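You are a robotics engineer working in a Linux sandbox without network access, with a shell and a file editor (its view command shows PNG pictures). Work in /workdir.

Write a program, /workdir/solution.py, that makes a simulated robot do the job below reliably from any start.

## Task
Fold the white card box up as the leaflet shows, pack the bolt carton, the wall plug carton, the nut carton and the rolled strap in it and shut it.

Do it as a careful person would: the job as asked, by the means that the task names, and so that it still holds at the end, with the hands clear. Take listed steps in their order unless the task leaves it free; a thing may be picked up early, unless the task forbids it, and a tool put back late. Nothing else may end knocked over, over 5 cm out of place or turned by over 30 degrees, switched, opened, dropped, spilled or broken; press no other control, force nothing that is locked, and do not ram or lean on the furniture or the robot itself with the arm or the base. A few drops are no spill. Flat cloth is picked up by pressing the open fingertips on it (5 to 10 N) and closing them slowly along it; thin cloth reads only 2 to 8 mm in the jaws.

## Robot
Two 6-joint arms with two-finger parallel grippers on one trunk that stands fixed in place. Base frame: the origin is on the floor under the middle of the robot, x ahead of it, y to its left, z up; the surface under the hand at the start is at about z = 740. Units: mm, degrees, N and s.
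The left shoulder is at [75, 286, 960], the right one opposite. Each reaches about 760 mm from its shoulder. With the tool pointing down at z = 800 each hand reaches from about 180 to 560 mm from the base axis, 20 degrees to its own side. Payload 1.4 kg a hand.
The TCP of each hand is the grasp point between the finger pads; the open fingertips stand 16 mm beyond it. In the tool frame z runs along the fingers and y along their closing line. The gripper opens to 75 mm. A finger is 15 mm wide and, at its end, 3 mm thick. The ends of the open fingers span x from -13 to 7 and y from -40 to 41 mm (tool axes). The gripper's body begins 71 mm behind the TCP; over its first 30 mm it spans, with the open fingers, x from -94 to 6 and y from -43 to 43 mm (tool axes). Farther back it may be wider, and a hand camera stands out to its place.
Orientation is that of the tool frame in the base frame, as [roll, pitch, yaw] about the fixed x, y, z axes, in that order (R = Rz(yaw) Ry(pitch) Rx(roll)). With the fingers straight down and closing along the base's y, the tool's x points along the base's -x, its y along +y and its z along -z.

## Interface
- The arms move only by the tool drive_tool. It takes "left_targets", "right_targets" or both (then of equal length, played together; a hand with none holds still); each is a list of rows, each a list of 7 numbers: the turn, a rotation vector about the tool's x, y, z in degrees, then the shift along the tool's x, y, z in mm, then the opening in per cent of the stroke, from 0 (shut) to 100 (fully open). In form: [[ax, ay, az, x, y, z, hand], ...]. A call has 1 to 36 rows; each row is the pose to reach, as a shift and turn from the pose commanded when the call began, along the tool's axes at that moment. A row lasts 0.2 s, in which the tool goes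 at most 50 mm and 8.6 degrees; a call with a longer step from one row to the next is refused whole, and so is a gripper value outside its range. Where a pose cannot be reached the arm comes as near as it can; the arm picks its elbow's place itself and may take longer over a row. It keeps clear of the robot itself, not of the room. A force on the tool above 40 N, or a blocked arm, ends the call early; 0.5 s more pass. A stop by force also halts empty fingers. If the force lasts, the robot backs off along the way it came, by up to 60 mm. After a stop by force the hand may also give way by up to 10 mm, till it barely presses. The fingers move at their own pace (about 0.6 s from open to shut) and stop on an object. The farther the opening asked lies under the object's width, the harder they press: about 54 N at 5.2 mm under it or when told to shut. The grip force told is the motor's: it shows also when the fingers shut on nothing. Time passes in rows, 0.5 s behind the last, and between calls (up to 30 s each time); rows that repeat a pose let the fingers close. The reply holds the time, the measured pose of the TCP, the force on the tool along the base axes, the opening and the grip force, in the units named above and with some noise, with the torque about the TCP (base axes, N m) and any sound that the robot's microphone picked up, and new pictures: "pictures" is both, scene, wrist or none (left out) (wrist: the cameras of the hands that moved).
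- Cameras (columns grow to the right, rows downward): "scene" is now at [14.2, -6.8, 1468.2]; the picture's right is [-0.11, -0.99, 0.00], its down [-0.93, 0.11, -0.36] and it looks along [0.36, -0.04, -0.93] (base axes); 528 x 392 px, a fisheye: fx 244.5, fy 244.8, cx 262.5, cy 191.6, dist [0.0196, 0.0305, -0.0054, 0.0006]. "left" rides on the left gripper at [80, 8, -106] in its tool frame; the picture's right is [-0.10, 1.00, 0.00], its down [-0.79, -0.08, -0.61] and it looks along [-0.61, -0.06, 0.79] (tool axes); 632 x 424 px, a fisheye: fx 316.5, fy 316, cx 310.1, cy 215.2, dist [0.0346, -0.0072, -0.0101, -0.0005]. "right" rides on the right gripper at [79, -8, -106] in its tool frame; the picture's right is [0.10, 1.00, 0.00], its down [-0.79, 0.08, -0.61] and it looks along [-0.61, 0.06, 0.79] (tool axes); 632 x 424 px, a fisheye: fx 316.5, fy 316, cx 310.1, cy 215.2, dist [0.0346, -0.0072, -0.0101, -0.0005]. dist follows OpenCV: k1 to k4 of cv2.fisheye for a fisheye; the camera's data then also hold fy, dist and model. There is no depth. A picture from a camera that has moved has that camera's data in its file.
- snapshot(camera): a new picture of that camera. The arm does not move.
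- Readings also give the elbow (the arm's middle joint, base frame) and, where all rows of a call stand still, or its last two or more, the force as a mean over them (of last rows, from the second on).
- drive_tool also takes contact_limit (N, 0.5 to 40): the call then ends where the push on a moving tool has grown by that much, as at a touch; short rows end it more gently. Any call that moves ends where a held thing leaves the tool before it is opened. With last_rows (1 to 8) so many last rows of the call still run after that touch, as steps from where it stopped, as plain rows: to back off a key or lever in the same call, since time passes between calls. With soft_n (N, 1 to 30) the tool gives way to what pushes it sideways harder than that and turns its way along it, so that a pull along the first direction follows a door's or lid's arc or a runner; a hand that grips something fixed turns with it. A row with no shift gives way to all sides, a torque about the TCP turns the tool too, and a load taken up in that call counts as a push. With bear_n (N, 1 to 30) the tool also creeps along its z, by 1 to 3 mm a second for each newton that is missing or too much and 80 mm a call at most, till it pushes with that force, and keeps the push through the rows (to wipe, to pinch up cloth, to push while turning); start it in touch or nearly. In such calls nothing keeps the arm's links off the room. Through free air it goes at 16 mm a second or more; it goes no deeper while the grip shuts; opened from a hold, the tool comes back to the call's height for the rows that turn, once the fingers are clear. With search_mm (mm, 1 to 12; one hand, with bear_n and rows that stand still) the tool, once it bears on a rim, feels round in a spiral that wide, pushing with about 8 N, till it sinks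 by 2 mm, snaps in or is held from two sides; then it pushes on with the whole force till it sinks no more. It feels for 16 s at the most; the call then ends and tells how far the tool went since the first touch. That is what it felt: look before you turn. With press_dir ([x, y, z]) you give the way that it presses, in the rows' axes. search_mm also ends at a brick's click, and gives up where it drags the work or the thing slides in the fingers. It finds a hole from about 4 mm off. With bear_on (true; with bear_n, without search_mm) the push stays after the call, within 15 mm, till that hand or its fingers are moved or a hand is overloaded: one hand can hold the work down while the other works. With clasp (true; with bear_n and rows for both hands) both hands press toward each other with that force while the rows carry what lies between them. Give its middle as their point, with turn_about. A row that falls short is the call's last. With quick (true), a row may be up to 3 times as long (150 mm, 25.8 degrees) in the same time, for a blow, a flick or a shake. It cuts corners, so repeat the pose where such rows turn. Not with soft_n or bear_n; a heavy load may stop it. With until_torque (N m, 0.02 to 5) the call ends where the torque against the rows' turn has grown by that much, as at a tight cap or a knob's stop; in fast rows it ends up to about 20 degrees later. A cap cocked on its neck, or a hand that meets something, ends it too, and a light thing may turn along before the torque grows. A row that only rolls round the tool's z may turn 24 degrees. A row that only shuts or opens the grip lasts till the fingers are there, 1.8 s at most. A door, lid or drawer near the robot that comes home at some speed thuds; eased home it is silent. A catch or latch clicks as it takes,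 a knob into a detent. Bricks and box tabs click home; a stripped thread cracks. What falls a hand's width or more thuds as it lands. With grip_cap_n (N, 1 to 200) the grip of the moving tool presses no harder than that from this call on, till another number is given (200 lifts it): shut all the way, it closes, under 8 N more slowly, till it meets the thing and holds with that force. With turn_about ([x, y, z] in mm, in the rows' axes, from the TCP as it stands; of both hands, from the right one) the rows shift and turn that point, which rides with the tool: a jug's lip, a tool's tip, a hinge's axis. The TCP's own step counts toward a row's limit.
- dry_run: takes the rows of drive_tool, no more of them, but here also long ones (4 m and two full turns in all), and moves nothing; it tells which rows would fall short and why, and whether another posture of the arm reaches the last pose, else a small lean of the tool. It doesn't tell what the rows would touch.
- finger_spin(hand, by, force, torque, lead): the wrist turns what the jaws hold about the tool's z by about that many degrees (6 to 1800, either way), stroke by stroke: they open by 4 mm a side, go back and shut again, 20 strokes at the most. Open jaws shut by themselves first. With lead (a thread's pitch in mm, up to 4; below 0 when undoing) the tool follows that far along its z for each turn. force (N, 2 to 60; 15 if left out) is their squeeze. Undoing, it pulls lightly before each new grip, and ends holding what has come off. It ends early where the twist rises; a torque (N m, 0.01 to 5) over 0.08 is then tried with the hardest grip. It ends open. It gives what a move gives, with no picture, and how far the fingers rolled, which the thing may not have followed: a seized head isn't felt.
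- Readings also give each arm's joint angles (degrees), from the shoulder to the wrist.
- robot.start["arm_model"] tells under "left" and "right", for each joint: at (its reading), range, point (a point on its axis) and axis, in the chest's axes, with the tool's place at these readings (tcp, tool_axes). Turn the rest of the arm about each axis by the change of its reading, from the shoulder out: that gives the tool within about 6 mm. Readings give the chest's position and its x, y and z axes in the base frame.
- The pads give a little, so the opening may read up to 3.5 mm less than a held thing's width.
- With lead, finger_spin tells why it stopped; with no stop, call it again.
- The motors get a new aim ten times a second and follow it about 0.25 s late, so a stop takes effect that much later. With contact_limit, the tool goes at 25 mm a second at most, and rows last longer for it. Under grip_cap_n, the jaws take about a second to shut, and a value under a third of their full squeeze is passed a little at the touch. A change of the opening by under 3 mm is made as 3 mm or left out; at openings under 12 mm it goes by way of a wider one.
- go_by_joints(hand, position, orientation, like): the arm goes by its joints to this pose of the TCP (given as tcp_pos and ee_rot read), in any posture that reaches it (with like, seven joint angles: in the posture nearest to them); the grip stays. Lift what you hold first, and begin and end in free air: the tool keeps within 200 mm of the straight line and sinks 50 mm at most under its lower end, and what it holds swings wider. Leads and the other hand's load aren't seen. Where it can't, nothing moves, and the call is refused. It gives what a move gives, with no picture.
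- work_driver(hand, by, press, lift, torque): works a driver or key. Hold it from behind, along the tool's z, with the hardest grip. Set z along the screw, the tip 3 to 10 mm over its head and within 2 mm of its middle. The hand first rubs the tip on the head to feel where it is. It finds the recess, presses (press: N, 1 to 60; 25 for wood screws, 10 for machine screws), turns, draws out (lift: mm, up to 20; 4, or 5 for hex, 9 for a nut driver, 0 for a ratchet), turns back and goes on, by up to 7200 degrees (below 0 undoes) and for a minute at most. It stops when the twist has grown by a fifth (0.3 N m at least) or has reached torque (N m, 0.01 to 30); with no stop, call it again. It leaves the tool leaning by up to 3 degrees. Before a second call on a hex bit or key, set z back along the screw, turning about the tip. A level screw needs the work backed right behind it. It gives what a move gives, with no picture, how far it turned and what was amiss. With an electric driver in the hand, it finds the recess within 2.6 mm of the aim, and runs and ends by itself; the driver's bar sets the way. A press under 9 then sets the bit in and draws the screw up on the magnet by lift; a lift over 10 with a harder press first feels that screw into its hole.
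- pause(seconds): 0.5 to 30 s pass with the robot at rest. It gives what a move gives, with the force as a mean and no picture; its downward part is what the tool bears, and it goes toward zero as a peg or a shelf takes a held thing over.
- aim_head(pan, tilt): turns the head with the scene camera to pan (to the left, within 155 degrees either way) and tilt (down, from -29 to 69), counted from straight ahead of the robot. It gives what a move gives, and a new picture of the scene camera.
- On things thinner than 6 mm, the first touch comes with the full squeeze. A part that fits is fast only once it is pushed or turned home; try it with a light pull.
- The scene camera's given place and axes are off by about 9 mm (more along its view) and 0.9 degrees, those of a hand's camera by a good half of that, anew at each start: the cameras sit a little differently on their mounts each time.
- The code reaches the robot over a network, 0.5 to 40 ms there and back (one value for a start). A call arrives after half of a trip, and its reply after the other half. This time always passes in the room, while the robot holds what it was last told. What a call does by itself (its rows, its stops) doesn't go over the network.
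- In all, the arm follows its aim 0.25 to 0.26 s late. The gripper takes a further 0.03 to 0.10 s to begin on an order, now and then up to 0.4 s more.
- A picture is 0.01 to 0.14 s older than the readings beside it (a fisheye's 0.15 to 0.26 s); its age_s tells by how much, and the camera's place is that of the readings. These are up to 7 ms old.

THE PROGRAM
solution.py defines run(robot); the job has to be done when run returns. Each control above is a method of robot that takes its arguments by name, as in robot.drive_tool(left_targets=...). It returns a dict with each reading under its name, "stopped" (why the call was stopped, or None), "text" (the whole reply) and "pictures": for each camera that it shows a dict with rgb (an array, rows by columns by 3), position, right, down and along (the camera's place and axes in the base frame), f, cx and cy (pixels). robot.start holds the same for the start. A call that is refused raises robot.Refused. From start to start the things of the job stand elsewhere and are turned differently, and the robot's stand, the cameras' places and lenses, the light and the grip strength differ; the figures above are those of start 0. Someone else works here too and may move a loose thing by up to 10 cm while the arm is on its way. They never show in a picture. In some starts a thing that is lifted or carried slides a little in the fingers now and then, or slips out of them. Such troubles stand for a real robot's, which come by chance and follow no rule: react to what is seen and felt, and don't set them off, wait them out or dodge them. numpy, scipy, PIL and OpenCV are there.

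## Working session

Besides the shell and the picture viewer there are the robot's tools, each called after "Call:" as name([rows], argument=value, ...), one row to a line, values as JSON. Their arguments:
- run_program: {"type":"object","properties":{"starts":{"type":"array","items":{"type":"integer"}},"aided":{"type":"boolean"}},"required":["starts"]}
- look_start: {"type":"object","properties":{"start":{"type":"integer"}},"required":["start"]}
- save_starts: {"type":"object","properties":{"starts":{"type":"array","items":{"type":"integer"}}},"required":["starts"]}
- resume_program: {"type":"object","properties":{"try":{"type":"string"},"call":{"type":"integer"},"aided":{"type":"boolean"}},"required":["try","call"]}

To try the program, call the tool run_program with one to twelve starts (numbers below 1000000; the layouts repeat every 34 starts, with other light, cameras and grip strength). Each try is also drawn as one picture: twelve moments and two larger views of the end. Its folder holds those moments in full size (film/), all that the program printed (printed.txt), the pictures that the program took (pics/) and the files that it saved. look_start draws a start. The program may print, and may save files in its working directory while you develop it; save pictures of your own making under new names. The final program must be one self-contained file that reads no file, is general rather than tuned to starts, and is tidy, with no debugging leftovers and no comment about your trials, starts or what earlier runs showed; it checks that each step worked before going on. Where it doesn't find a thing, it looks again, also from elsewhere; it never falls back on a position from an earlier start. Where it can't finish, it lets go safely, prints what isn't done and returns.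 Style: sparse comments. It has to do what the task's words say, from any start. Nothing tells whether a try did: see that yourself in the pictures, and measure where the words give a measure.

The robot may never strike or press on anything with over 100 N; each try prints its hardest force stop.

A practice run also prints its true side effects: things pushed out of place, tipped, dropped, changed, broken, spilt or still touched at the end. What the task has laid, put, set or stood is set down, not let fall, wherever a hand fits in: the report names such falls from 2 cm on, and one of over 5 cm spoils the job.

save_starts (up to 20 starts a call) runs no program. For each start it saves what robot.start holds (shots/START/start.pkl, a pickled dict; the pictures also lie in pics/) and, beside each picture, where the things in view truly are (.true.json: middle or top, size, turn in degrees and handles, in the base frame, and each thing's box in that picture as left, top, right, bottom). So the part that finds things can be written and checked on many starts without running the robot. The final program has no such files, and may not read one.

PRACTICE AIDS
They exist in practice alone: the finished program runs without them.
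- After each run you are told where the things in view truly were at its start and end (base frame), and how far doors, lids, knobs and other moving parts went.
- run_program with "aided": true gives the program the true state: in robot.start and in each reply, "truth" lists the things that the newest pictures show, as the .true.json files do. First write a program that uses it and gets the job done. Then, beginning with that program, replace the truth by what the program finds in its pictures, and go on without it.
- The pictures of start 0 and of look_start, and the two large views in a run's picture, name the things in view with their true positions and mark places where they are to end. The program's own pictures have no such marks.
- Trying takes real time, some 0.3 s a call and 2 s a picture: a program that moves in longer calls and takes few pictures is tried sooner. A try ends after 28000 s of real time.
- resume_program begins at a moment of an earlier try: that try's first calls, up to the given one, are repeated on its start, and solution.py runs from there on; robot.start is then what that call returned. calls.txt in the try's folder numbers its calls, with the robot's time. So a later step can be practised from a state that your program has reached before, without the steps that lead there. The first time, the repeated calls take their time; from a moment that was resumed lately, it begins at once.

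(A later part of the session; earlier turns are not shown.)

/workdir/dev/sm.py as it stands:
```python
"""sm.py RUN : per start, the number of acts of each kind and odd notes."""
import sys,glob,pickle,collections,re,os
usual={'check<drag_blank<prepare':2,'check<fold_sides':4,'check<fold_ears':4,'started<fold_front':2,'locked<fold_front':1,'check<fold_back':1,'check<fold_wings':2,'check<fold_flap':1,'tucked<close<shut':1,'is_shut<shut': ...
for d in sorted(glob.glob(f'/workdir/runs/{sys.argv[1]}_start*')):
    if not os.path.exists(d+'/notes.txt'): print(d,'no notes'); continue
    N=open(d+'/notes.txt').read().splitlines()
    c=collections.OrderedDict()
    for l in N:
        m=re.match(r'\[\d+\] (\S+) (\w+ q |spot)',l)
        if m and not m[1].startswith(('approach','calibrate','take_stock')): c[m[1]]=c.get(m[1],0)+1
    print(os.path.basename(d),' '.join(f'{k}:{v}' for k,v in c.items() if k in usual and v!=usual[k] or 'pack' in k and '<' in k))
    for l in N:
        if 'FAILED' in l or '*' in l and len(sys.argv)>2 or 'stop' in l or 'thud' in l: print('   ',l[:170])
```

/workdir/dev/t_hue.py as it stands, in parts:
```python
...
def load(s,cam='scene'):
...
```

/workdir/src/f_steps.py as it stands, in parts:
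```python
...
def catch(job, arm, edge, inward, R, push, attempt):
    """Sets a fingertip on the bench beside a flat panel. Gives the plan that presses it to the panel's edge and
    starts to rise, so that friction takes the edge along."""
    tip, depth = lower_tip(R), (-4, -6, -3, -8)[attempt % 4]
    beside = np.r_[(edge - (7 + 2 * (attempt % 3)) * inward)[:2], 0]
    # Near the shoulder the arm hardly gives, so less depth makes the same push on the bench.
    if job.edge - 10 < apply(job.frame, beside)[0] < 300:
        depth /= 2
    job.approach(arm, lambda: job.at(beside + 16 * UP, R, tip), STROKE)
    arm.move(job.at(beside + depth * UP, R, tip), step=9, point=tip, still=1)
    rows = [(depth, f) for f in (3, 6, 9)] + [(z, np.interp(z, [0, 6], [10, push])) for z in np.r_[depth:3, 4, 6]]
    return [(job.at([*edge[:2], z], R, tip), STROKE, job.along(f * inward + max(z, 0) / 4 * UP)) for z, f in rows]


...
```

Call:
run_program(starts=[683965,302,540,10,24,32,55,64], aided=true)

```text
start 683965: the program ran to its end; ended at 274 s after 144 calls; force stops 0; side effects: none; picture: runs/135_start683965/film.png
truly, at the start (base frame, mm): white card box middle [335.0, 207.0, 741.0], turned -1.0 degrees; bolt carton middle [433.0, -134.0, 763.0], turned 95.0 degrees; white card box inside top [335.0, 209.0, 743.0], turned -1.0 degrees; wall plug carton middle [504.0, -108.0, 763.0], turned 95.0 degrees; nut carton middle [580.0, -152.0, 763.0], turned 95.0 degrees; rolled strap middle [635.0, -72.0, 763.0], turned 95.0 degrees; wax tin lid middle [320.0, -460.0, 746.0], turned -90.0 degrees; wax pad middle [280.0, -388.0, 750.0], turned -90.0 degrees; white card box front wall middle [333.0, 104.0, 741.0], turned to -0.0 degrees (shut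 90.0, open 0.0); white card box wall top middle [333.0, 74.0, 741.0], turned to -0.0 degrees (shut 90.0, open 0.0); white card box left front ear middle [205.0, 107.0, 741.0], turned to -0.0 degrees (shut 90.0, open 0.0); wax tin middle [320.0, -315.0, 761.0], turned -90.0 degrees; white card box left side middle [207.0, 209.0, 741.0], turned to -0.0 degrees (shut 90.0, open 0.0); white card box inner wall middle [332.0, 45.0, 741.0], turned to -0.0 degrees (shut 90.0, open 0.0); white card box back wall middle [336.0, 310.0, 741.0], turned to -0.0 degrees (shut 90.0, open 0.0); white card box right front ear middle [461.0, 103.0, 741.0], turned to -0.0 degrees (shut 90.0, open 0.0)
truly, at the end (base frame, mm): white card box middle [375.0, 244.0, 741.0], turned 0.0 degrees; white card box inside top [375.0, 246.0, 743.0], turned 0.0 degrees; nut carton middle [580.0, -152.0, 763.0], turned 95.0 degrees; rolled strap middle [635.0, -72.0, 763.0], turned 95.0 degrees; white card box front wall middle [375.0, 141.0, 742.0], turned to 0.1 degrees (shut 90.0, open 0.0); white card box wall top middle [375.0, 111.0, 742.0], turned to -0.0 degrees (shut 90.0, open 0.0); white card box inner wall middle [375.0, 82.0, 742.0], turned to 0.0 degrees (shut 90.0, open 0.0); white card box left front ear middle [269.0, 142.0, 768.0], turned to -0.4 degrees (shut 90.0, open 0.0); white card box right back ear middle [480.0, 347.0, 768.0], turned to -0.0 degrees (shut 90.0, open 0.0); white card box left side middle [269.0, 244.0, 768.0], turned to 80.5 degrees (shut 90.0, open 0.0); white card box right front ear middle [480.0, 142.0, 768.0], turned to 0.0 degrees (shut 90.0, open 0.0); white card box right side middle [480.0, 244.0, 768.0], turned to 82.7 degrees (shut 90.0,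 open 0.0); white card box back wall middle [375.0, 347.0, 742.0], turned to 0.0 degrees (shut 90.0, open 0.0); white card box right lid wing middle [493.0, 449.0, 742.0], turned to 0.1 degrees (shut 90.0, open 0.0); fittings box leaflet middle [630.0, 218.0, 883.0], turned -92.0 degrees; white card box lid middle [375.0, 445.0, 742.0], turned to -0.0 degrees (shut 90.0, open 0.0)
truly, parts that move: white card box front wall turns from 90 (shut) to 0 (open) degrees: -0 at the start, -0 to 0.1 on the way, 0.1 at the end; white card box wall top turns from 90 (shut) to 0 (open) degrees: -0 at the start, -0 to -0 on the way, -0 at the end; white card box left front ear turns from 90 (shut) to 0 (open) degrees: -0 at the start, -8.4 to -0 on the way, -0.4 at the end; white card box left side turns from 90 (shut) to 0 (open) degrees: -0 at the start, -0 to 138.7 on the way, 80.5 at the end; white card box inner wall turns from 90 (shut) to 0 (open) degrees: -0 at the start, -0 to -0 on the way, 0 at the end; white card box back wall turns from 90 (shut) to 0 (open) degrees: -0 at the start, -0 to 0.1 on the way, 0 at the end; white card box right front ear turns from 90 (shut) to 0 (open) degrees: -0 at the start, -14.2 to -0 on the way, 0 at the end; white card box lid flap turns from 90 (shut) to 0 (open) degrees: 0 at the start, 0 to 0 on the way, 0 at the end

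start 302: the program ran to its end; ended at 256 s after 133 calls; force stops 0; side effects: none; picture: runs/135_start302/film.png
truly, at the start (base frame, mm): white card box middle [336.0, 129.0, 741.0], turned 0.0 degrees; bolt carton middle [488.0, -203.0, 763.0], turned -98.0 degrees; white card box inside top [336.0, 131.0, 743.0], turned 0.0 degrees; wall plug carton middle [413.0, -212.0, 763.0], turned -98.0 degrees; nut carton middle [349.0, -152.0, 763.0], turned -98.0 degrees; rolled strap middle [277.0, -218.0, 763.0], turned -98.0 degrees; fittings board middle [384.0, -187.0, 746.0], turned -98.0 degrees; white card box left front ear middle [207.0, 28.0, 741.0], turned to -0.0 degrees (shut 90.0, open 0.0); white card box front wall middle [335.0, 26.0, 741.0], turned to -0.0 degrees (shut 90.0, open 0.0); white card box wall top middle [335.0, -4.0, 741.0], turned to -0.0 degrees (shut 90.0, open 0.0); white card box inner wall middle [335.0, -33.0, 741.0], turned to -0.0 degrees (shut 90.0, open 0.0); white card box left side middle [208.0, 131.0, 741.0], turned to -0.0 degrees (shut 90.0, open 0.0); wax tin middle [320.0, -365.0, 761.0], turned -90.0 degrees; white card box right front ear middle [463.0, 26.0, 741.0], turned to -0.0 degrees (shut 90.0, open 0.0); white card box left back ear middle [209.0, 233.0, 741.0], turned to 0.0 degrees (shut 90.0, open 0.0); white card box back wall middle [337.0, 233.0, 741.0], turned to -0.0 degrees (shut 90.0, open 0.0)
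truly, at the end (base frame, mm): white card box middle [365.0, 254.0, 741.0], turned 1.0 degrees; white card box inside top [365.0, 255.0, 743.0], turned 1.0 degrees; wall plug carton middle [413.0, -212.0, 763.0], turned -98.0 degrees; nut carton middle [349.0, -152.0, 763.0], turned -98.0 degrees; rolled strap middle [277.0, -218.0, 763.0], turned -98.0 degrees; white card box front wall middle [367.0, 150.0, 742.0], turned to 0.1 degrees (shut 90.0, open 0.0); white card box wall top middle [367.0, 121.0, 742.0], turned to -0.0 degrees (shut 90.0, open 0.0); white card box inner wall middle [368.0, 91.0, 742.0], turned to 0.0 degrees (shut 90.0, open 0.0); white card box left front ear middle [261.0, 150.0, 768.0], turned to -0.4 degrees (shut 90.0, open 0.0); white card box right back ear middle [469.0, 358.0, 768.0], turned to 0.1 degrees (shut 90.0, open 0.0); white card box left side middle [259.0, 252.0, 768.0], turned to 80.4 degrees (shut 90.0, open 0.0); white card box right front ear middle [472.0, 153.0, 768.0], turned to 0.1 degrees (shut 90.0, open 0.0); white card box right side middle [470.0, 255.0, 768.0], turned to 82.6 degrees (shut 90.0, open 0.0); white card box back wall middle [364.0, 357.0, 742.0], turned to 0.0 degrees (shut 90.0, open 0.0); white card box right lid wing middle [480.0, 460.0, 742.0], turned to 0.1 degrees (shut 90.0, open 0.0); white card box left back ear middle [258.0, 355.0, 768.0], turned to -0.4 degrees (shut 90.0, open 0.0)
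truly, parts that move: white card box left front ear turns from 90 (shut) to 0 (open) degrees: -0 at the start, -8.4 to 0.2 on the way, -0.4 at the end; white card box front wall turns from 90 (shut) to 0 (open) degrees: -0 at the start, -0 to 0.2 on the way, 0.1 at the end; white card box wall top turns from 90 (shut) to 0 (open) degrees: -0 at the start, -0.1 to -0 on the way, -0 at the end; white card box inner wall turns from 90 (shut) to 0 (open) degrees: -0 at the start, -0 to -0 on the way, 0 at the end; white card box left side turns from 90 (shut) to 0 (open) degrees: -0 at the start, -0 to 138.8 on the way, 80.4 at the end; white card box right front ear turns from 90 (shut) to 0 (open) degrees: -0 at the start, -13.8 to 0.2 on the way, 0.1 at the end; white card box left back ear turns from 90 (shut) to 0 (open) degrees: 0 at the start, -8.4 to 0.2 on the way, -0.4 at the end; white card box back wall turns from 90 (shut) to 0 (open) degrees: -0 at the start, -0 to 0.1 on the way, 0 at the end

start 540: the program ran to its end; ended at 293 s after 159 calls; force stops 2, the hardest at 40 N; side effects: none; picture: runs/135_start540/film.png
truly, at the start (base frame, mm): white card box middle [336.0, 129.0, 741.0], turned 0.0 degrees; bolt carton middle [488.0, -203.0, 763.0], turned -98.0 degrees; white card box inside top [336.0, 131.0, 743.0], turned 0.0 degrees; wall plug carton middle [413.0, -212.0, 763.0], turned -98.0 degrees; nut carton middle [349.0, -152.0, 763.0], turned -98.0 degrees; rolled strap middle [277.0, -218.0, 763.0], turned -98.0 degrees; fittings board middle [384.0, -187.0, 746.0], turned -98.0 degrees; white card box front wall middle [335.0, 26.0, 741.0], turned to -0.0 degrees (shut 90.0, open 0.0); white card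 box wall top middle [335.0, -4.0, 741.0], turned to -0.0 degrees (shut 90.0, open 0.0); white card box left side middle [208.0, 131.0, 741.0], turned to -0.0 degrees (shut 90.0, open 0.0); white card box left front ear middle [207.0, 28.0, 741.0], turned to -0.0 degrees (shut 90.0, open 0.0); wax tin middle [320.0, -365.0, 761.0], turned -90.0 degrees; white card box inner wall middle [335.0, -33.0, 741.0], turned to -0.0 degrees (shut 90.0, open 0.0); white card box back wall middle [337.0, 233.0, 741.0], turned to -0.0 degrees (shut 90.0, open 0.0); white card box right side middle [464.0, 128.0, 741.0], turned to 0.0 degrees (shut 90.0, open 0.0); white card box right front ear middle [463.0, 26.0, 741.0], turned to -0.0 degrees (shut 90.0, open 0.0)
truly, at the end (base frame, mm): white card box middle [370.0, 265.0, 741.0], turned 2.0 degrees; white card box inside top [370.0, 267.0, 743.0], turned 2.0 degrees; nut carton middle [349.0, -152.0, 763.0], turned -98.0 degrees; rolled strap middle [277.0, -218.0, 763.0], turned -98.0 degrees; white card box front wall middle [373.0, 162.0, 742.0], turned to 0.1 degrees (shut 90.0, open 0.0); white card box wall top middle [374.0, 132.0, 742.0], turned to -0.0 degrees (shut 90.0, open 0.0); white card box left front ear middle [267.0, 160.0, 768.0], turned to -1.9 degrees (shut 90.0, open 0.0); white card box inner wall middle [375.0, 102.0, 742.0], turned to 0.0 degrees (shut 90.0, open 0.0); white card box right back ear middle [474.0, 370.0, 768.0], turned to -2.7 degrees (shut 90.0, open 0.0); white card box left side middle [265.0, 262.0, 768.0], turned to 82.3 degrees (shut 90.0, open 0.0); white card box right front ear middle [479.0, 165.0, 768.0], turned to -2.8 degrees (shut 90.0, open 0.0); white card box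 right side middle [475.0, 268.0, 768.0], turned to 83.0 degrees (shut 90.0, open 0.0); white card box back wall middle [368.0, 368.0, 742.0], turned to 0.0 degrees (shut 90.0, open 0.0); white card box right lid wing middle [482.0, 473.0, 742.0], turned to 0.1 degrees (shut 90.0, open 0.0); white card box lid middle [365.0, 466.0, 742.0], turned to -0.0 degrees (shut 90.0, open 0.0); white card box left back ear middle [262.0, 365.0, 768.0], turned to -1.8 degrees (shut 90.0, open 0.0)
truly, parts that move: white card box front wall turns from 90 (shut) to 0 (open) degrees: -0 at the start, -0 to 0.3 on the way, 0.1 at the end; white card box wall top turns from 90 (shut) to 0 (open) degrees: -0 at the start, -0 to -0 on the way, -0 at the end; white card box left side turns from 90 (shut) to 0 (open) degrees: -0 at the start, -0 to 142 on the way, 82.3 at the end; white card box left front ear turns from 90 (shut) to 0 (open) degrees: -0 at the start, -15.7 to 0.2 on the way, -1.9 at the end; white card box inner wall turns from 90 (shut) to 0 (open) degrees: -0 at the start, -0 to -0 on the way, 0 at the end; white card box back wall turns from 90 (shut) to 0 (open) degrees: -0 at the start, -0 to 0.1 on the way, 0 at the end; white card box right side turns from 90 (shut) to 0 (open) degrees: 0 at the start, 0 to 142 on the way, 83 at the end; white card box right front ear turns from 90 (shut) to 0 (open) degrees: -0 at the start, -16 to 0.2 on the way, -2.8 at the end

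start 10: the program ran to its end; ended at 261 s after 141 calls; force stops 1, the hardest at 40 N; side effects: none; picture: runs/135_start10/film.png
truly, at the start (base frame, mm): white card box middle [343.0, 126.0, 741.0], turned 8.0 degrees; bolt carton middle [501.0, -151.0, 763.0], turned -82.0 degrees; white card box inside top [342.0, 127.0, 743.0], turned 8.0 degrees; wall plug carton middle [431.0, -182.0, 763.0], turned -82.0 degrees; nut carton middle [353.0, -143.0, 763.0], turned -82.0 degrees; rolled strap middle [303.0, -226.0, 763.0], turned -82.0 degrees; fittings board middle [397.0, -167.0, 746.0], turned -82.0 degrees; white card box left front ear middle [231.0, 6.0, 741.0], turned to -0.0 degrees (shut 90.0, open 0.0); white card box left side middle [216.0, 107.0, 741.0], turned to -0.0 degrees (shut 90.0, open 0.0); white card box front wall middle [357.0, 24.0, 741.0], turned to -0.0 degrees (shut 90.0, open 0.0); white card box wall top middle [362.0, -6.0, 741.0], turned to -0.0 degrees (shut 90.0, open 0.0); white card box inner wall middle [366.0, -35.0, 741.0], turned to -0.0 degrees (shut 90.0, open 0.0); wax tin middle [320.0, -365.0, 761.0], turned -90.0 degrees; white card box left back ear middle [201.0, 209.0, 741.0], turned to 0.0 degrees (shut 90.0, open 0.0); white card box back wall middle [328.0, 228.0, 741.0], turned to -0.0 degrees (shut 90.0, open 0.0); white card box right front ear middle [484.0, 43.0, 741.0], turned to -0.0 degrees (shut 90.0, open 0.0)
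truly, at the end (base frame, mm): white card box middle [379.0, 246.0, 741.0], turned 1.0 degrees; white card box inside top [379.0, 248.0, 743.0], turned 1.0 degrees; nut carton middle [353.0, -143.0, 763.0], turned -82.0 degrees; rolled strap middle [303.0, -226.0, 763.0], turned -82.0 degrees; white card box front wall middle [381.0, 143.0, 742.0], turned to 0.1 degrees (shut 90.0, open 0.0); white card box wall top middle [382.0, 113.0, 742.0], turned to -0.0 degrees (shut 90.0, open 0.0); white card box inner wall middle [382.0, 84.0, 742.0], turned to 0.0 degrees (shut 90.0, open 0.0); white card box left front ear middle [275.0, 142.0, 768.0], turned to -0.4 degrees (shut 90.0, open 0.0); white card box right back ear middle [483.0, 351.0, 768.0], turned to -3.9 degrees (shut 90.0, open 0.0); white card box left side middle [273.0, 244.0, 768.0], turned to 80.4 degrees (shut 90.0, open 0.0); white card box right front ear middle [488.0, 146.0, 768.0], turned to -3.9 degrees (shut 90.0, open 0.0); white card box right side middle [483.0, 248.0, 768.0], turned to 83.1 degrees (shut 90.0, open 0.0); white card box back wall middle [377.0, 349.0, 742.0], turned to 0.0 degrees (shut 90.0, open 0.0); white card box right lid wing middle [492.0, 453.0, 742.0], turned to 0.0 degrees (shut 90.0, open 0.0); white card box lid middle [375.0, 447.0, 742.0], turned to -0.0 degrees (shut 90.0, open 0.0); white card box left back ear middle [271.0, 347.0, 768.0], turned to -0.4 degrees (shut 90.0, open 0.0)
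truly, parts that move: white card box left front ear turns from 90 (shut) to 0 (open) degrees: -0 at the start, -8.4 to 0.2 on the way, -0.4 at the end; white card box left side turns from 90 (shut) to 0 (open) degrees: -0 at the start, -0 to 138.7 on the way, 80.4 at the end; white card box front wall turns from 90 (shut) to 0 (open) degrees: -0 at the start, -0 to 0.2 on the way, 0.1 at the end; white card box wall top turns from 90 (shut) to 0 (open) degrees: -0 at the start, -0.1 to -0 on the way, -0 at the end; white card box inner wall turns from 90 (shut) to 0 (open) degrees: -0 at the start, -0 to -0 on the way, 0 at the end; white card box left back ear turns from 90 (shut) to 0 (open) degrees: 0 at the start, -8.4 to 0.3 on the way, -0.4 at the end; white card box back wall turns from 90 (shut) to 0 (open) degrees: -0 at the start, -0 to 0.1 on the way, 0 at the end; white card box right front ear turns from 90 (shut) to 0 (open) degrees: -0 at the start, -16.7 to 0.3 on the way, -3.9 at the end

start 24: the program ran to its end; ended at 273 s after 144 calls; force stops 0; side effects: none; picture: runs/135_start24/film.png
truly, at the start (base frame, mm): white card box middle [392.0, 106.0, 741.0], turned 4.0 degrees; bolt carton middle [538.0, -228.0, 763.0], turned -98.0 degrees; white card box inside top [392.0, 108.0, 743.0], turned 4.0 degrees; wall plug carton middle [463.0, -238.0, 763.0], turned -98.0 degrees; nut carton middle [398.0, -179.0, 763.0], turned -98.0 degrees; rolled strap middle [327.0, -245.0, 763.0], turned -98.0 degrees; white card box left side middle [264.0, 97.0, 741.0], turned to 0.0 degrees (shut 90.0, open 0.0); white card box left front ear middle [271.0, -5.0, 741.0], turned to -0.0 degrees (shut 90.0, open 0.0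); wax pad middle [280.0, -488.0, 750.0], turned -90.0 degrees; wax tin lid middle [320.0, -560.0, 746.0], turned -90.0 degrees; wax tin middle [320.0, -415.0, 761.0], turned -90.0 degrees; white card box front wall middle [398.0, 3.0, 741.0], turned to -0.0 degrees (shut 90.0, open 0.0); white card box left back ear middle [257.0, 200.0, 741.0], turned to 0.0 degrees (shut 90.0, open 0.0); white card box wall top middle [400.0, -27.0, 741.0], turned to -0.0 degrees (shut 90.0, open 0.0); white card box inner wall middle [402.0, -56.0, 741.0], turned to -0.0 degrees (shut 90.0, open 0.0); white card box back wall middle [385.0, 209.0, 741.0], turned to -0.0 degrees (shut 90.0, open 0.0)
truly, at the end (base frame, mm): white card box middle [372.0, 246.0, 741.0], turned 2.0 degrees; white card box inside top [372.0, 248.0, 743.0], turned 2.0 degrees; nut carton middle [398.0, -179.0, 763.0], turned -98.0 degrees; white card box front wall middle [376.0, 143.0, 742.0], turned to 0.1 degrees (shut 90.0, open 0.0); white card box wall top middle [377.0, 113.0, 742.0], turned to -0.0 degrees (shut 90.0, open 0.0); white card box inner wall middle [378.0, 83.0, 742.0], turned to 0.0 degrees (shut 90.0, open 0.0); white card box left front ear middle [270.0, 140.0, 768.0], turned to -0.2 degrees (shut 90.0, open 0.0); white card box right back ear middle [474.0, 352.0, 768.0], turned to -0.3 degrees (shut 90.0, open 0.0); white card box left side middle [267.0, 242.0, 768.0], turned to 81.1 degrees (shut 90.0, open 0.0); white card box right front ear middle [481.0, 147.0, 768.0], turned to -0.3 degrees (shut 90.0, open 0.0); white card box right side middle [477.0, 249.0, 768.0], turned to 82.0 degrees (shut 90.0, open 0.0); white card box back wall middle [369.0, 349.0, 742.0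], turned to 0.0 degrees (shut 90.0, open 0.0); white card box right lid wing middle [482.0, 454.0, 742.0], turned to 0.1 degrees (shut 90.0, open 0.0); white card box lid middle [365.0, 447.0, 742.0], turned to -0.0 degrees (shut 90.0, open 0.0); white card box left back ear middle [263.0, 345.0, 768.0], turned to -0.2 degrees (shut 90.0, open 0.0); white card box lid flap middle [362.0, 541.0, 742.0], turned to 0.0 degrees (shut 90.0, open 0.0)
truly, parts that move: white card box left side turns from 90 (shut) to 0 (open) degrees: 0 at the start, 0 to 139.9 on the way, 81.1 at the end; white card box left front ear turns from 90 (shut) to 0 (open) degrees: -0 at the start, -11 to 0.2 on the way, -0.2 at the end; white card box front wall turns from 90 (shut) to 0 (open) degrees: -0 at the start, -0 to 0.1 on the way, 0.1 at the end; white card box left back ear turns from 90 (shut) to 0 (open) degrees: 0 at the start, -10.9 to 0.4 on the way, -0.2 at the end; white card box wall top turns from 90 (shut) to 0 (open) degrees: -0 at the start, -0 to -0 on the way, -0 at the end; white card box inner wall turns from 90 (shut) to 0 (open) degrees: -0 at the start, -0 to -0 on the way, 0 at the end; white card box back wall turns from 90 (shut) to 0 (open) degrees: -0 at the start, -0 to 0.1 on the way, 0 at the end; white card box lid flap turns from 90 (shut) to 0 (open) degrees: 0 at the start, 0 to 0 on the way, 0 at the end

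start 32: the program ran to its end; ended at 258 s after 133 calls; force stops 0; side effects: none; picture: runs/135_start32/film.png
truly, at the start (base frame, mm): white card box middle [397.0, 108.0, 741.0], turned 3.0 degrees; bolt carton middle [400.0, -248.0, 763.0], turned 90.0 degrees; white card box inside top [397.0, 110.0, 743.0], turned 3.0 degrees; wall plug carton middle [473.0, -228.0, 763.0], turned 90.0 degrees; nut carton middle [545.0, -278.0, 763.0], turned 90.0 degrees; rolled strap middle [606.0, -203.0, 763.0], turned 90.0 degrees; white card box left side middle [269.0, 102.0, 741.0], turned to 0.0 degrees (shut 90.0, open 0.0); white card box left front ear middle [274.0, -1.0, 741.0], turned to -0.0 degrees (shut 90.0, open 0.0); white card box front wall middle [402.0, 5.0, 741.0], turned to -0.0 degrees (shut 90.0, open 0.0); white card box left back ear middle [264.0, 204.0, 741.0], turned to 0.0 degrees (shut 90.0, open 0.0); white card box wall top middle [403.0, -25.0, 741.0], turned to -0.0 degrees (shut 90.0, open 0.0); white card box inner wall middle [405.0, -54.0, 741.0], turned to -0.0 degrees (shut 90.0, open 0.0); white card box back wall middle [392.0, 211.0, 741.0], turned to -0.0 degrees (shut 90.0, open 0.0); fittings board middle [505.0, -248.0, 746.0], turned 90.0 degrees; wax tin middle [320.0, -415.0, 761.0], turned -90.0 degrees; white card box left lid wing middle [270.0, 307.0, 741.0], turned to 0.0 degrees (shut 90.0, open 0.0)
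truly, at the end (base frame, mm): white card box middle [368.0, 241.0, 741.0], turned 0.0 degrees; white card box inside top [368.0, 243.0, 743.0], turned 0.0 degrees; white card box front wall middle [368.0, 138.0, 742.0], turned to 0.1 degrees (shut 90.0, open 0.0); white card box wall top middle [368.0, 108.0, 742.0], turned to -0.0 degrees (shut 90.0, open 0.0); white card box left front ear middle [263.0, 138.0, 768.0], turned to -0.2 degrees (shut 90.0, open 0.0); white card box inner wall middle [368.0, 78.0, 742.0], turned to 0.0 degrees (shut 90.0, open 0.0); white card box right back ear middle [474.0, 343.0, 768.0], turned to -0.3 degrees (shut 90.0, open 0.0); white card box left side middle [263.0, 241.0, 768.0], turned to 81.1 degrees (shut 90.0, open 0.0); white card box right front ear middle [474.0, 138.0, 768.0], turned to -0.3 degrees (shut 90.0, open 0.0); white card box right side middle [474.0, 241.0, 768.0], turned to 82.1 degrees (shut 90.0, open 0.0); white card box back wall middle [368.0, 344.0, 742.0], turned to 0.0 degrees (shut 90.0, open 0.0); white card box right lid wing middle [486.0, 445.0, 742.0], turned to 0.1 degrees (shut 90.0, open 0.0); white card box lid middle [368.0, 442.0, 742.0], turned to -0.0 degrees (shut 90.0, open 0.0); white card box left back ear middle [263.0, 343.0, 768.0], turned to -0.2 degrees (shut 90.0, open 0.0); fittings box leaflet middle [635.0, 135.0, 883.0], turned -90.0 degrees; white card box lid flap middle [368.0, 536.0, 741.0], turned to 0.0 degrees (shut 90.0, open 0.0)
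truly, parts that move: white card box left side turns from 90 (shut) to 0 (open) degrees: 0 at the start, 0 to 139.7 on the way, 81.1 at the end; white card box left front ear turns from 90 (shut) to 0 (open) degrees: -0 at the start, -10.5 to 0.2 on the way, -0.2 at the end; white card box front wall turns from 90 (shut) to 0 (open) degrees: -0 at the start, -0 to 0.1 on the way, 0.1 at the end; white card box left back ear turns from 90 (shut) to 0 (open) degrees: 0 at the start, -10.5 to 0.2 on the way, -0.2 at the end; white card box wall top turns from 90 (shut) to 0 (open) degrees: -0 at the start, -0 to -0 on the way, -0 at the end; white card box inner wall turns from 90 (shut) to 0 (open) degrees: -0 at the start, -0 to -0 on the way, 0 at the end; white card box back wall turns from 90 (shut) to 0 (open) degrees: -0 at the start, -0 to 0.1 on the way, 0 at the end; white card box left lid wing turns from 90 (shut) to 0 (open) degrees: 0 at the start, 0 to 0.1 on the way, 0.1 at the end

start 55: the program ran to its end; ended at 260 s after 135 calls; force stops 0; side effects: none; picture: runs/135_start55/film.png
truly, at the start (base frame, mm): white card box middle [335.0, 207.0, 741.0], turned -1.0 degrees; bolt carton middle [433.0, -134.0, 763.0], turned 95.0 degrees; white card box inside top [335.0, 209.0, 743.0], turned -1.0 degrees; wall plug carton middle [504.0, -108.0, 763.0], turned 95.0 degrees; nut carton middle [580.0, -152.0, 763.0], turned 95.0 degrees; rolled strap middle [635.0, -72.0, 763.0], turned 95.0 degrees; white card box front wall middle [333.0, 104.0, 741.0], turned to -0.0 degrees (shut 90.0, open 0.0); wax tin lid middle [320.0, -460.0, 746.0], turned -90.0 degrees; wax pad middle [280.0, -388.0, 750.0], turned -90.0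 degrees; white card box wall top middle [333.0, 74.0, 741.0], turned to -0.0 degrees (shut 90.0, open 0.0); white card box right side middle [463.0, 205.0, 741.0], turned to 0.0 degrees (shut 90.0, open 0.0); white card box right front ear middle [461.0, 103.0, 741.0], turned to -0.0 degrees (shut 90.0, open 0.0); white card box inner wall middle [332.0, 45.0, 741.0], turned to -0.0 degrees (shut 90.0, open 0.0); white card box back wall middle [336.0, 311.0, 741.0], turned to -0.0 degrees (shut 90.0, open 0.0); white card box left side middle [207.0, 209.0, 741.0], turned to -0.0 degrees (shut 90.0, open 0.0); wax tin middle [320.0, -315.0, 761.0], turned -90.0 degrees
truly, at the end (base frame, mm): white card box middle [375.0, 256.0, 741.0], turned 1.0 degrees; white card box inside top [375.0, 258.0, 743.0], turned 1.0 degrees; rolled strap middle [635.0, -72.0, 763.0], turned 95.0 degrees; white card box front wall middle [378.0, 153.0, 742.0], turned to 0.1 degrees (shut 90.0, open 0.0); white card box wall top middle [379.0, 123.0, 742.0], turned to -0.0 degrees (shut 90.0, open 0.0); white card box inner wall middle [380.0, 94.0, 742.0], turned to 0.0 degrees (shut 90.0, open 0.0); white card box left front ear middle [269.0, 151.0, 767.0], turned to -9.1 degrees (shut 90.0, open 0.0); white card box right back ear middle [478.0, 361.0, 768.0], turned to -0.2 degrees (shut 90.0, open 0.0); white card box left side middle [271.0, 253.0, 768.0], turned to 83.8 degrees (shut 90.0, open 0.0); white card box right front ear middle [483.0, 156.0, 768.0], turned to -0.2 degrees (shut 90.0, open 0.0); white card box right side middle [480.0, 259.0, 768.0], turned to 82.5 degrees (shut 90.0, open 0.0); white card box back wall middle [373.0, 359.0, 742.0], turned to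 0.0 degrees (shut 90.0, open 0.0); white card box right lid wing middle [487.0, 464.0, 742.0], turned to 0.3 degrees (shut 90.0, open 0.0); fittings box leaflet middle [627.0, 218.0, 883.0], turned -92.0 degrees; white card box left back ear middle [264.0, 355.0, 767.0], turned to -9.1 degrees (shut 90.0, open 0.0); white card box lid middle [370.0, 457.0, 742.0], turned to -0.0 degrees (shut 90.0, open 0.0)
truly, parts that move: white card box front wall turns from 90 (shut) to 0 (open) degrees: -0 at the start, -0 to 0.4 on the way, 0.1 at the end; white card box wall top turns from 90 (shut) to 0 (open) degrees: -0 at the start, -0 to -0 on the way, -0 at the end; white card box right side turns from 90 (shut) to 0 (open) degrees: 0 at the start, 0 to 141.2 on the way, 82.5 at the end; white card box right front ear turns from 90 (shut) to 0 (open) degrees: -0 at the start, -13.6 to 0.3 on the way, -0.2 at the end; white card box inner wall turns from 90 (shut) to 0 (open) degrees: -0 at the start, -0 to -0 on the way, 0 at the end; white card box back wall turns from 90 (shut) to 0 (open) degrees: -0 at the start, -0 to 0.1 on the way, 0 at the end; white card box left side turns from 90 (shut) to 0 (open) degrees: -0 at the start, -0 to 145 on the way, 83.8 at the end; white card box lid flap turns from 90 (shut) to 0 (open) degrees: 0 at the start, 0 to 0 on the way, 0 at the end

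start 64: the program ran to its end; ended at 254 s after 133 calls; force stops 0; side effects: none; picture: runs/135_start64/film.png
truly, at the start (base frame, mm): white card box middle [336.0, 129.0, 741.0], turned 0.0 degrees; bolt carton middle [488.0, -203.0, 763.0], turned -98.0 degrees; white card box inside top [336.0, 131.0, 743.0], turned 0.0 degrees; wall plug carton middle [413.0, -212.0, 763.0], turned -98.0 degrees; nut carton middle [349.0, -152.0, 763.0], turned -98.0 degrees; rolled strap middle [277.0, -218.0, 763.0], turned -98.0 degrees; white card box left front ear middle [207.0, 28.0, 741.0], turned to -0.0 degrees (shut 90.0, open 0.0); white card box front wall middle [335.0, 26.0, 741.0], turned to -0.0 degrees (shut 90.0, open 0.0); white card box wall top middle [335.0, -4.0, 741.0], turned to -0.0 degrees (shut 90.0, open 0.0); white card box inner wall middle [335.0, -33.0, 741.0], turned to -0.0 degrees (shut 90.0, open 0.0); white card box left side middle [208.0, 131.0, 741.0], turned to -0.0 degrees (shut 90.0, open 0.0); fittings board middle [384.0, -187.0, 746.0], turned -98.0 degrees; white card box right front ear middle [463.0, 26.0, 741.0], turned to -0.0 degrees (shut 90.0, open 0.0); white card box left back ear middle [209.0, 233.0, 741.0], turned to 0.0 degrees (shut 90.0, open 0.0); white card box back wall middle [337.0, 233.0, 741.0], turned to -0.0 degrees (shut 90.0, open 0.0); white card box right side middle [464.0, 128.0, 741.0], turned to 0.0 degrees (shut 90.0, open 0.0)
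truly, at the end (base frame, mm): white card box middle [363.0, 257.0, 741.0], turned 1.0 degrees; white card box inside top [363.0, 259.0, 743.0], turned 1.0 degrees; wall plug carton middle [413.0, -212.0, 763.0], turned -98.0 degrees; nut carton middle [349.0, -152.0, 763.0], turned -98.0 degrees; rolled strap middle [277.0, -218.0, 763.0], turned -98.0 degrees; white card box front wall middle [365.0, 154.0, 742.0], turned to 0.1 degrees (shut 90.0, open 0.0); white card box wall top middle [366.0, 124.0, 742.0], turned to -0.0 degrees (shut 90.0, open 0.0); white card box inner wall middle [366.0, 95.0, 742.0], turned to 0.0 degrees (shut 90.0, open 0.0); white card box left front ear middle [259.0, 152.0, 768.0], turned to -0.4 degrees (shut 90.0, open 0.0); white card box right back ear middle [465.0, 362.0, 768.0], turned to 0.3 degrees (shut 90.0, open 0.0); white card box left side middle [257.0, 255.0, 768.0], turned to 80.2 degrees (shut 90.0, open 0.0); white card box right front ear middle [470.0, 157.0, 768.0], turned to 0.2 degrees (shut 90.0, open 0.0); white card box right side middle [467.0, 259.0, 768.0], turned to 82.8 degrees (shut 90.0, open 0.0); white card box back wall middle [360.0, 360.0, 742.0], turned to 0.0 degrees (shut 90.0, open 0.0); white card box right lid wing middle [475.0, 464.0, 742.0], turned to 0.1 degrees (shut 90.0, open 0.0); white card box left back ear middle [254.0, 357.0, 768.0], turned to -0.4 degrees (shut 90.0, open 0.0)
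truly, parts that move: white card box left front ear turns from 90 (shut) to 0 (open) degrees: -0 at the start, -7.9 to 0.3 on the way, -0.4 at the end; white card box front wall turns from 90 (shut) to 0 (open) degrees: -0 at the start, -0 to 0.2 on the way, 0.1 at the end; white card box wall top turns from 90 (shut) to 0 (open) degrees: -0 at the start, -0.1 to -0 on the way, -0 at the end; white card box inner wall turns from 90 (shut) to 0 (open) degrees: -0 at the start, -0 to -0 on the way, 0 at the end; white card box left side turns from 90 (shut) to 0 (open) degrees: -0 at the start, -0 to 138.5 on the way, 80.2 at the end; white card box right front ear turns from 90 (shut) to 0 (open) degrees: -0 at the start, -14.6 to 0.3 on the way, 0.2 at the end; white card box left back ear turns from 90 (shut) to 0 (open) degrees: 0 at the start, -7.9 to 0.3 on the way, -0.4 at the end; white card box back wall turns from 90 (shut) to 0 (open) degrees: -0 at the start, -0 to 0.1 on the way, 0 at the end
```

```bash
cd /workdir && cp dev/cand_133.py solution.py && python3 dev/sm.py 135 | cut -c1-200; python3 - <<'E'
import pickle,glob,numpy as np,os
for d in sorted(glob.glob('runs/135_start*')):
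    L,K=pickle.load(open(d+'/log.pkl','rb'))
    o=[]
    for l in L:
        n=l['now']
        if l['at'].startswith('catch<lift_side') and n.get('left_tcp_pos'):
            o.append(('catch',l['n'],int(n['left_tcp_pos'][0]),'S' if n['stopped'] else int(n['left_wrist_force'][2])))
        if l['at'].startswith('hold<fold_sides') and abs(l['push']['right'][0])>1:
            o.append(('hold',l['n'],'S' if n['stopped'] else int(np.linalg.norm(n['right_wrist_force']))))
    print(d[9:],o)
E
```

```text
135_start10 check<drag_blank<prepare:3 check<fold_sides:5
    [113]   !! hold<fold_sides stopped in row 9 (right hand): the force on the tool passed its limit at 40 N (the readings are from after the stop); the commanded pose is now
135_start24 check<drag_blank<prepare:3 check<fold_sides:5
135_start302 
135_start32 check<drag_blank<prepare:3
135_start540 check<fold_sides:7
    [124]   !! hold<fold_sides stopped in row 9 (right hand): the force on the tool passed its limit at 40 N (the readings are from after the stop); the commanded pose is now
    [131]   !! hold<fold_sides stopped in row 8 (right hand): the force on the tool passed its limit at 40 N (the readings are from after the stop); the commanded pose is now
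135_start55 check<fold_sides:5
135_start64 
135_start683965 check<fold_sides:6
start10 [('hold', 80, 25), ('catch', 84, 249, 14), ('hold', 113, 'S'), ('hold', 120, 25), ('catch', 125, 501, 4)]
start24 [('hold', 80, 27), ('catch', 84, 251, 7), ('hold', 113, 22), ('catch', 117, 497, 11), ('hold', 124, 23), ('catch', 128, 495, 13)]
start302 [('hold', 80, 24), ('catch', 84, 253, 5), ('hold', 113, 21), ('catch', 117, 492, 7)]
start32 [('hold', 80, 27), ('catch', 84, 250, 12), ('hold', 113, 22), ('catch', 117, 492, 11)]
start540 [('hold', 80, 28), ('catch', 84, 253, 10), ('hold', 91, 28), ('catch', 95, 252, 9), ('hold', 124, 'S'), ('hold', 131, 'S'), ('hold', 138, 26), ('catch', 143, 507, 1)]
start55 [('hold', 70, 27), ('catch', 74, 254, 3), ('hold', 81, 26), ('catch', 85, 252, 16), ('hold', 115, 24), ('catch', 119, 503, 0)]
start64 [('hold', 80, 27), ('catch', 84, 252, 3), ('hold', 113, 24), ('catch', 117, 491, 12)]
start683965 [('hold', 69, 27), ('catch', 73, 247, 16), ('hold', 80, 25), ('catch', 84, 246, 26), ('hold', 113, 22), ('catch', 117, 499, 8), ('hold', 124, 23), ('catch', 128, 501, 16)]
```

```bash
cd /workdir && python3 - <<'E'
import pickle,glob,numpy as np,os
np.set_printoptions(precision=1,suppress=True,linewidth=200)
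first=[]
for d in sorted(glob.glob('runs/1[0-3][0-9]_start*')):
    if not os.path.exists(d+'/log.pkl'): continue
    try: L,K=pickle.load(open(d+'/log.pkl','rb'))
    except Exception: continue
    if len(L)<100: continue
    s=int(d.split('start')[1])
    near=[l for l in L if l['at'].startswith('catch<lift_side') and l['now'].get('left_tcp_pos') and l['now']['left_tcp_pos'][0]<380]
    if s%34 in (10,21,24,30,32) and near and not d.startswith('runs/135'): first.append((d[5:],len(near),sum(bool(l['now']['stopped']) for l in near)))
    if d.startswith(('runs/135','runs/134','runs/131')):
      for i,l in enumerate(L):
        n=l['now']
        if l['at'].startswith('hold<fold_sides') and l['push']['right'][0]>1:
            print(d[5:20].ljust(16),l['n'],'S' if n['stopped'] else ' ',np.array(n['right_tcp_pos']),np.array(n['right_wrist_force']),np.array(n['right_joint angles'])[[0,1,3,4,5,6]],l['frame'][:3,3])
print(first)
E
```

```text
131_start314     92   [373.1 249.3 766.7] [-6.6 -5.5 21.5] [ 56.7  62.3  85.7 -23.1  91.4  86.5] [388.2 234.9 742. ]
131_start319     92   [394.1 241.6 749.3] [-6.8 -3.1 22.1] [ 54.5  65.5  79.4 -15.9  90.5  85.3] [390.5 247.3 742.3]
131_start329     92   [382.6 233.3 751.1] [-8.  -7.1 25.1] [ 54.4  63.2  84.  -17.7  88.5  86.7] [385.2 240.9 740.1]
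131_start333     117   [390.5 238.8 749.1] [-7.  -3.3 22. ] [ 54.6  64.8  80.9 -16.   90.3  87.9] [391.3 245.9 740.3]
131_start514     93   [384.7 229.8 743.6] [-7.5 -4.1 22.5] [ 54.   64.1  82.8 -15.1  88.3  90.1] [386.3 243.4 738.9]
131_start519     92   [378.7 244.9 749.8] [-7.8 -4.2 22.2] [ 55.6  64.6  80.9 -16.1  89.7  84.5] [391.5 245.8 741.9]
131_start520     124   [372.5 237.2 747.3] [-7.4 -1.5 21. ] [ 56.   63.2  84.8 -18.3  90.8  86.1] [368.6 248.  741.1]
131_start527     92   [380.7 240.2 761.1] [-7.3 -3.7 21.7] [ 54.8  62.7  84.6 -20.4  88.   86.5] [383.9 239.8 741.3]
131_start557283  92   [381.8 230.2 750.7] [-7.1 -4.7 23.2] [ 54.4  62.7  85.3 -18.4  88.8  86.9] [383.  238.9 740.3]
131_start700     93   [393.3 244.5 751.2] [-7.6 -4.5 21.9] [ 55.   65.5  79.5 -15.5  91.6  91.7] [391.  248.3 741.2]
134_start169591  114   [374.8 254.6 758.4] [-4.4  2.1 18. ] [ 57.1  64.1  81.6 -18.7  92.5  86.5] [390.3 247.8 740.3]
134_start4020    92   [371.7 249.7 767.6] [-9.1 -5.3 22. ] [ 56.7  62.2  85.3 -22.3  90.8  86.2] [387.7 237.2 742.5]
134_start683965  116   [372.9 234.3 746.8] [-5.8 -3.1 21.1] [ 57.   62.4  85.9 -18.   95.2  87.5] [368.1 245.1 742.1]
134_start898343  117   [368.  249.2 771.5] [-6.6 -3.1 21.1] [ 57.   61.4  87.9 -25.6  91.2  87.8] [384.1 230.8 740.1]
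135_start10      113 S [372.5 236.  757.4] [-2.1 -1.1  4.3] [ 55.9  61.5  86.1 -18.5  90.6  86.7] [370.5 243.2 741.7]
135_start10      120   [374.1 233.8 749. ] [-6.3 -7.  23.8] [ 55.9  62.4  85.  -16.9  91.6  85.9] [371.9 246.1 742. ]
135_start24      113   [377.9 236.8 751.6] [-6.1 -2.7 21.1] [ 55.4  63.   84.9 -18.5  90.2  90.5] [374.1 242.4 740.3]
135_start24      124   [373.6 240.  751.1] [-5.7 -4.  22.2] [ 55.7  63.3  84.3 -18.1  89.5  89.2] [374.5 246.6 740.7]
135_start302     113   [358.6 252.  756. ] [-6.9 -2.2 20.3] [ 58.8  62.6  85.6 -20.7  94.5  88.8] [369.7 244.7 742.1]
135_start32      113   [370.  227.6 733.6] [-6.4 -2.8 21.3] [ 56.7  63.3  85.5 -16.8  94.5  82.9] [367.2 243.9 740.8]
135_start540     124 S [353.7 257.1 765.7] [ 0.4 -0.5  3.2] [ 59.7  61.6  86.9 -22.7  95.4  89.5] [366.2 245.6 741.8]
135_start540     131 S [358.3 257.6 765.4] [ 0.  -0.5  3.5] [ 58.8  62.2  85.1 -21.2  93.4  88.2] [368.9 247.8 741.9]
135_start540     138   [360.3 257.4 756.3] [-6.8 -6.7 24.2] [ 59.2  63.3  83.5 -19.2  95.7  89. ] [372.6 251.6 742. ]
135_start55      115   [375.9 244.8 747.3] [-8.2 -4.9 23.1] [ 56.8  64.3  82.  -16.8  93.5  86. ] [370.  250.2 743.4]
135_start64      113   [360.6 251.3 754.9] [-6.7 -3.5 23.3] [ 58.4  62.8  84.8 -19.6  93.9  87.9] [369.1 247.1 741.8]
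135_start683965  113   [376.8 237.7 746.5] [-7.  -1.9 21.6] [ 56.7  63.3  84.  -17.2  94.7  86.9] [374.5 244.4 742. ]
135_start683965  124   [377.5 240.  746.2] [-5.5 -3.9 22.4] [ 56.4  63.9  83.  -17.   93.1  86.3] [376.4 246.3 742.2]
[('108_start302', 1, 0), ('108_start304', 1, 0), ('109_start316', 1, 0), ('110_start327', 1, 0), ('110_start330', 1, 0), ('114_start520', 1, 0), ('114_start534', 1, 0), ('114_start540', 1, 0), ('114_start542', 1, 0), ('115_start302', 3, 1), ('115_start316', 1, 0), ('115_start540', 3, 1), ('115_start574', 1, 0), ('115_start608', 1, 0), ('116_start316', 1, 0), ('116_start520', 1, 0), ('117_start701', 1, 0), ('131_start520', 1, 0), ('134_start683965', 3, 1)]
```

```bash
cd /workdir && sed -i 's|        depth /= 2|        depth *= 0.75|' src/f_steps.py && sed -n 151,163p src/f_steps.py && cat src/?_*.py > solution.py && python3 -c "import solution" && cp solution.py dev/cand_136.py && diff dev/cand_133.py dev/cand_136.py; python3 - <<'E'
import random,glob
used={int(d.split('start')[1]) for d in glob.glob('/workdir/runs/*_start*') if d.split('start')[1].isdigit()}
random.seed(136); out=[]
lay=list(range(34)); random.shuffle(lay)
for L in lay+[30,10]:
    while True:
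        s=random.randrange(150,29000)*34+L
        if s not in used and s<1000000: break
    out.append(s)
for i in range(0,36,12): print(out[i:i+12],[s%34 for s in out[i:i+12]])
E
```

```text
def catch(job, arm, edge, inward, R, push, attempt):
    """Sets a fingertip on the bench beside a flat panel. Gives the plan that presses it to the panel's edge and
    starts to rise, so that friction takes the edge along."""
    tip, depth = lower_tip(R), (-4, -6, -3, -8)[attempt % 4]
    beside = np.r_[(edge - (7 + 2 * (attempt % 3)) * inward)[:2], 0]
    # Near the shoulder the arm hardly gives, so less depth makes the same push on the bench.
    if job.edge - 10 < apply(job.frame, beside)[0] < 300:
        depth *= 0.75
    job.approach(arm, lambda: job.at(beside + 16 * UP, R, tip), STROKE)
    arm.move(job.at(beside + depth * UP, R, tip), step=9, point=tip, still=1)
    rows = [(depth, f) for f in (3, 6, 9)] + [(z, np.interp(z, [0, 6], [10, push])) for z in np.r_[depth:3, 4, 6]]
    return [(job.at([*edge[:2], z], R, tip), STROKE, job.along(f * inward + max(z, 0) / 4 * UP)) for z, f in rows]

1280a1281,1283
>     # Near the shoulder the arm hardly gives, so less depth makes the same push on the bench.
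>     if job.edge - 10 < apply(job.frame, beside)[0] < 300:
>         depth *= 0.75
[232640, 285830, 289576, 477430, 979792, 116257, 749187, 847766, 836527, 722484, 908446, 893493] [12, 26, 32, 2, 14, 11, 31, 10, 25, 18, 0, 7]
[296564, 647757, 717137, 441702, 74953, 804536, 601615, 888781, 608833, 659941, 31684, 592402] [16, 23, 9, 8, 17, 28, 19, 21, 29, 1, 30, 20]
[917155, 728828, 264066, 278235, 606906, 382320, 654855, 820929, 639713, 170911, 577724, 16058] [5, 4, 22, 13, 6, 24, 15, 33, 3, 27, 30, 10]
```

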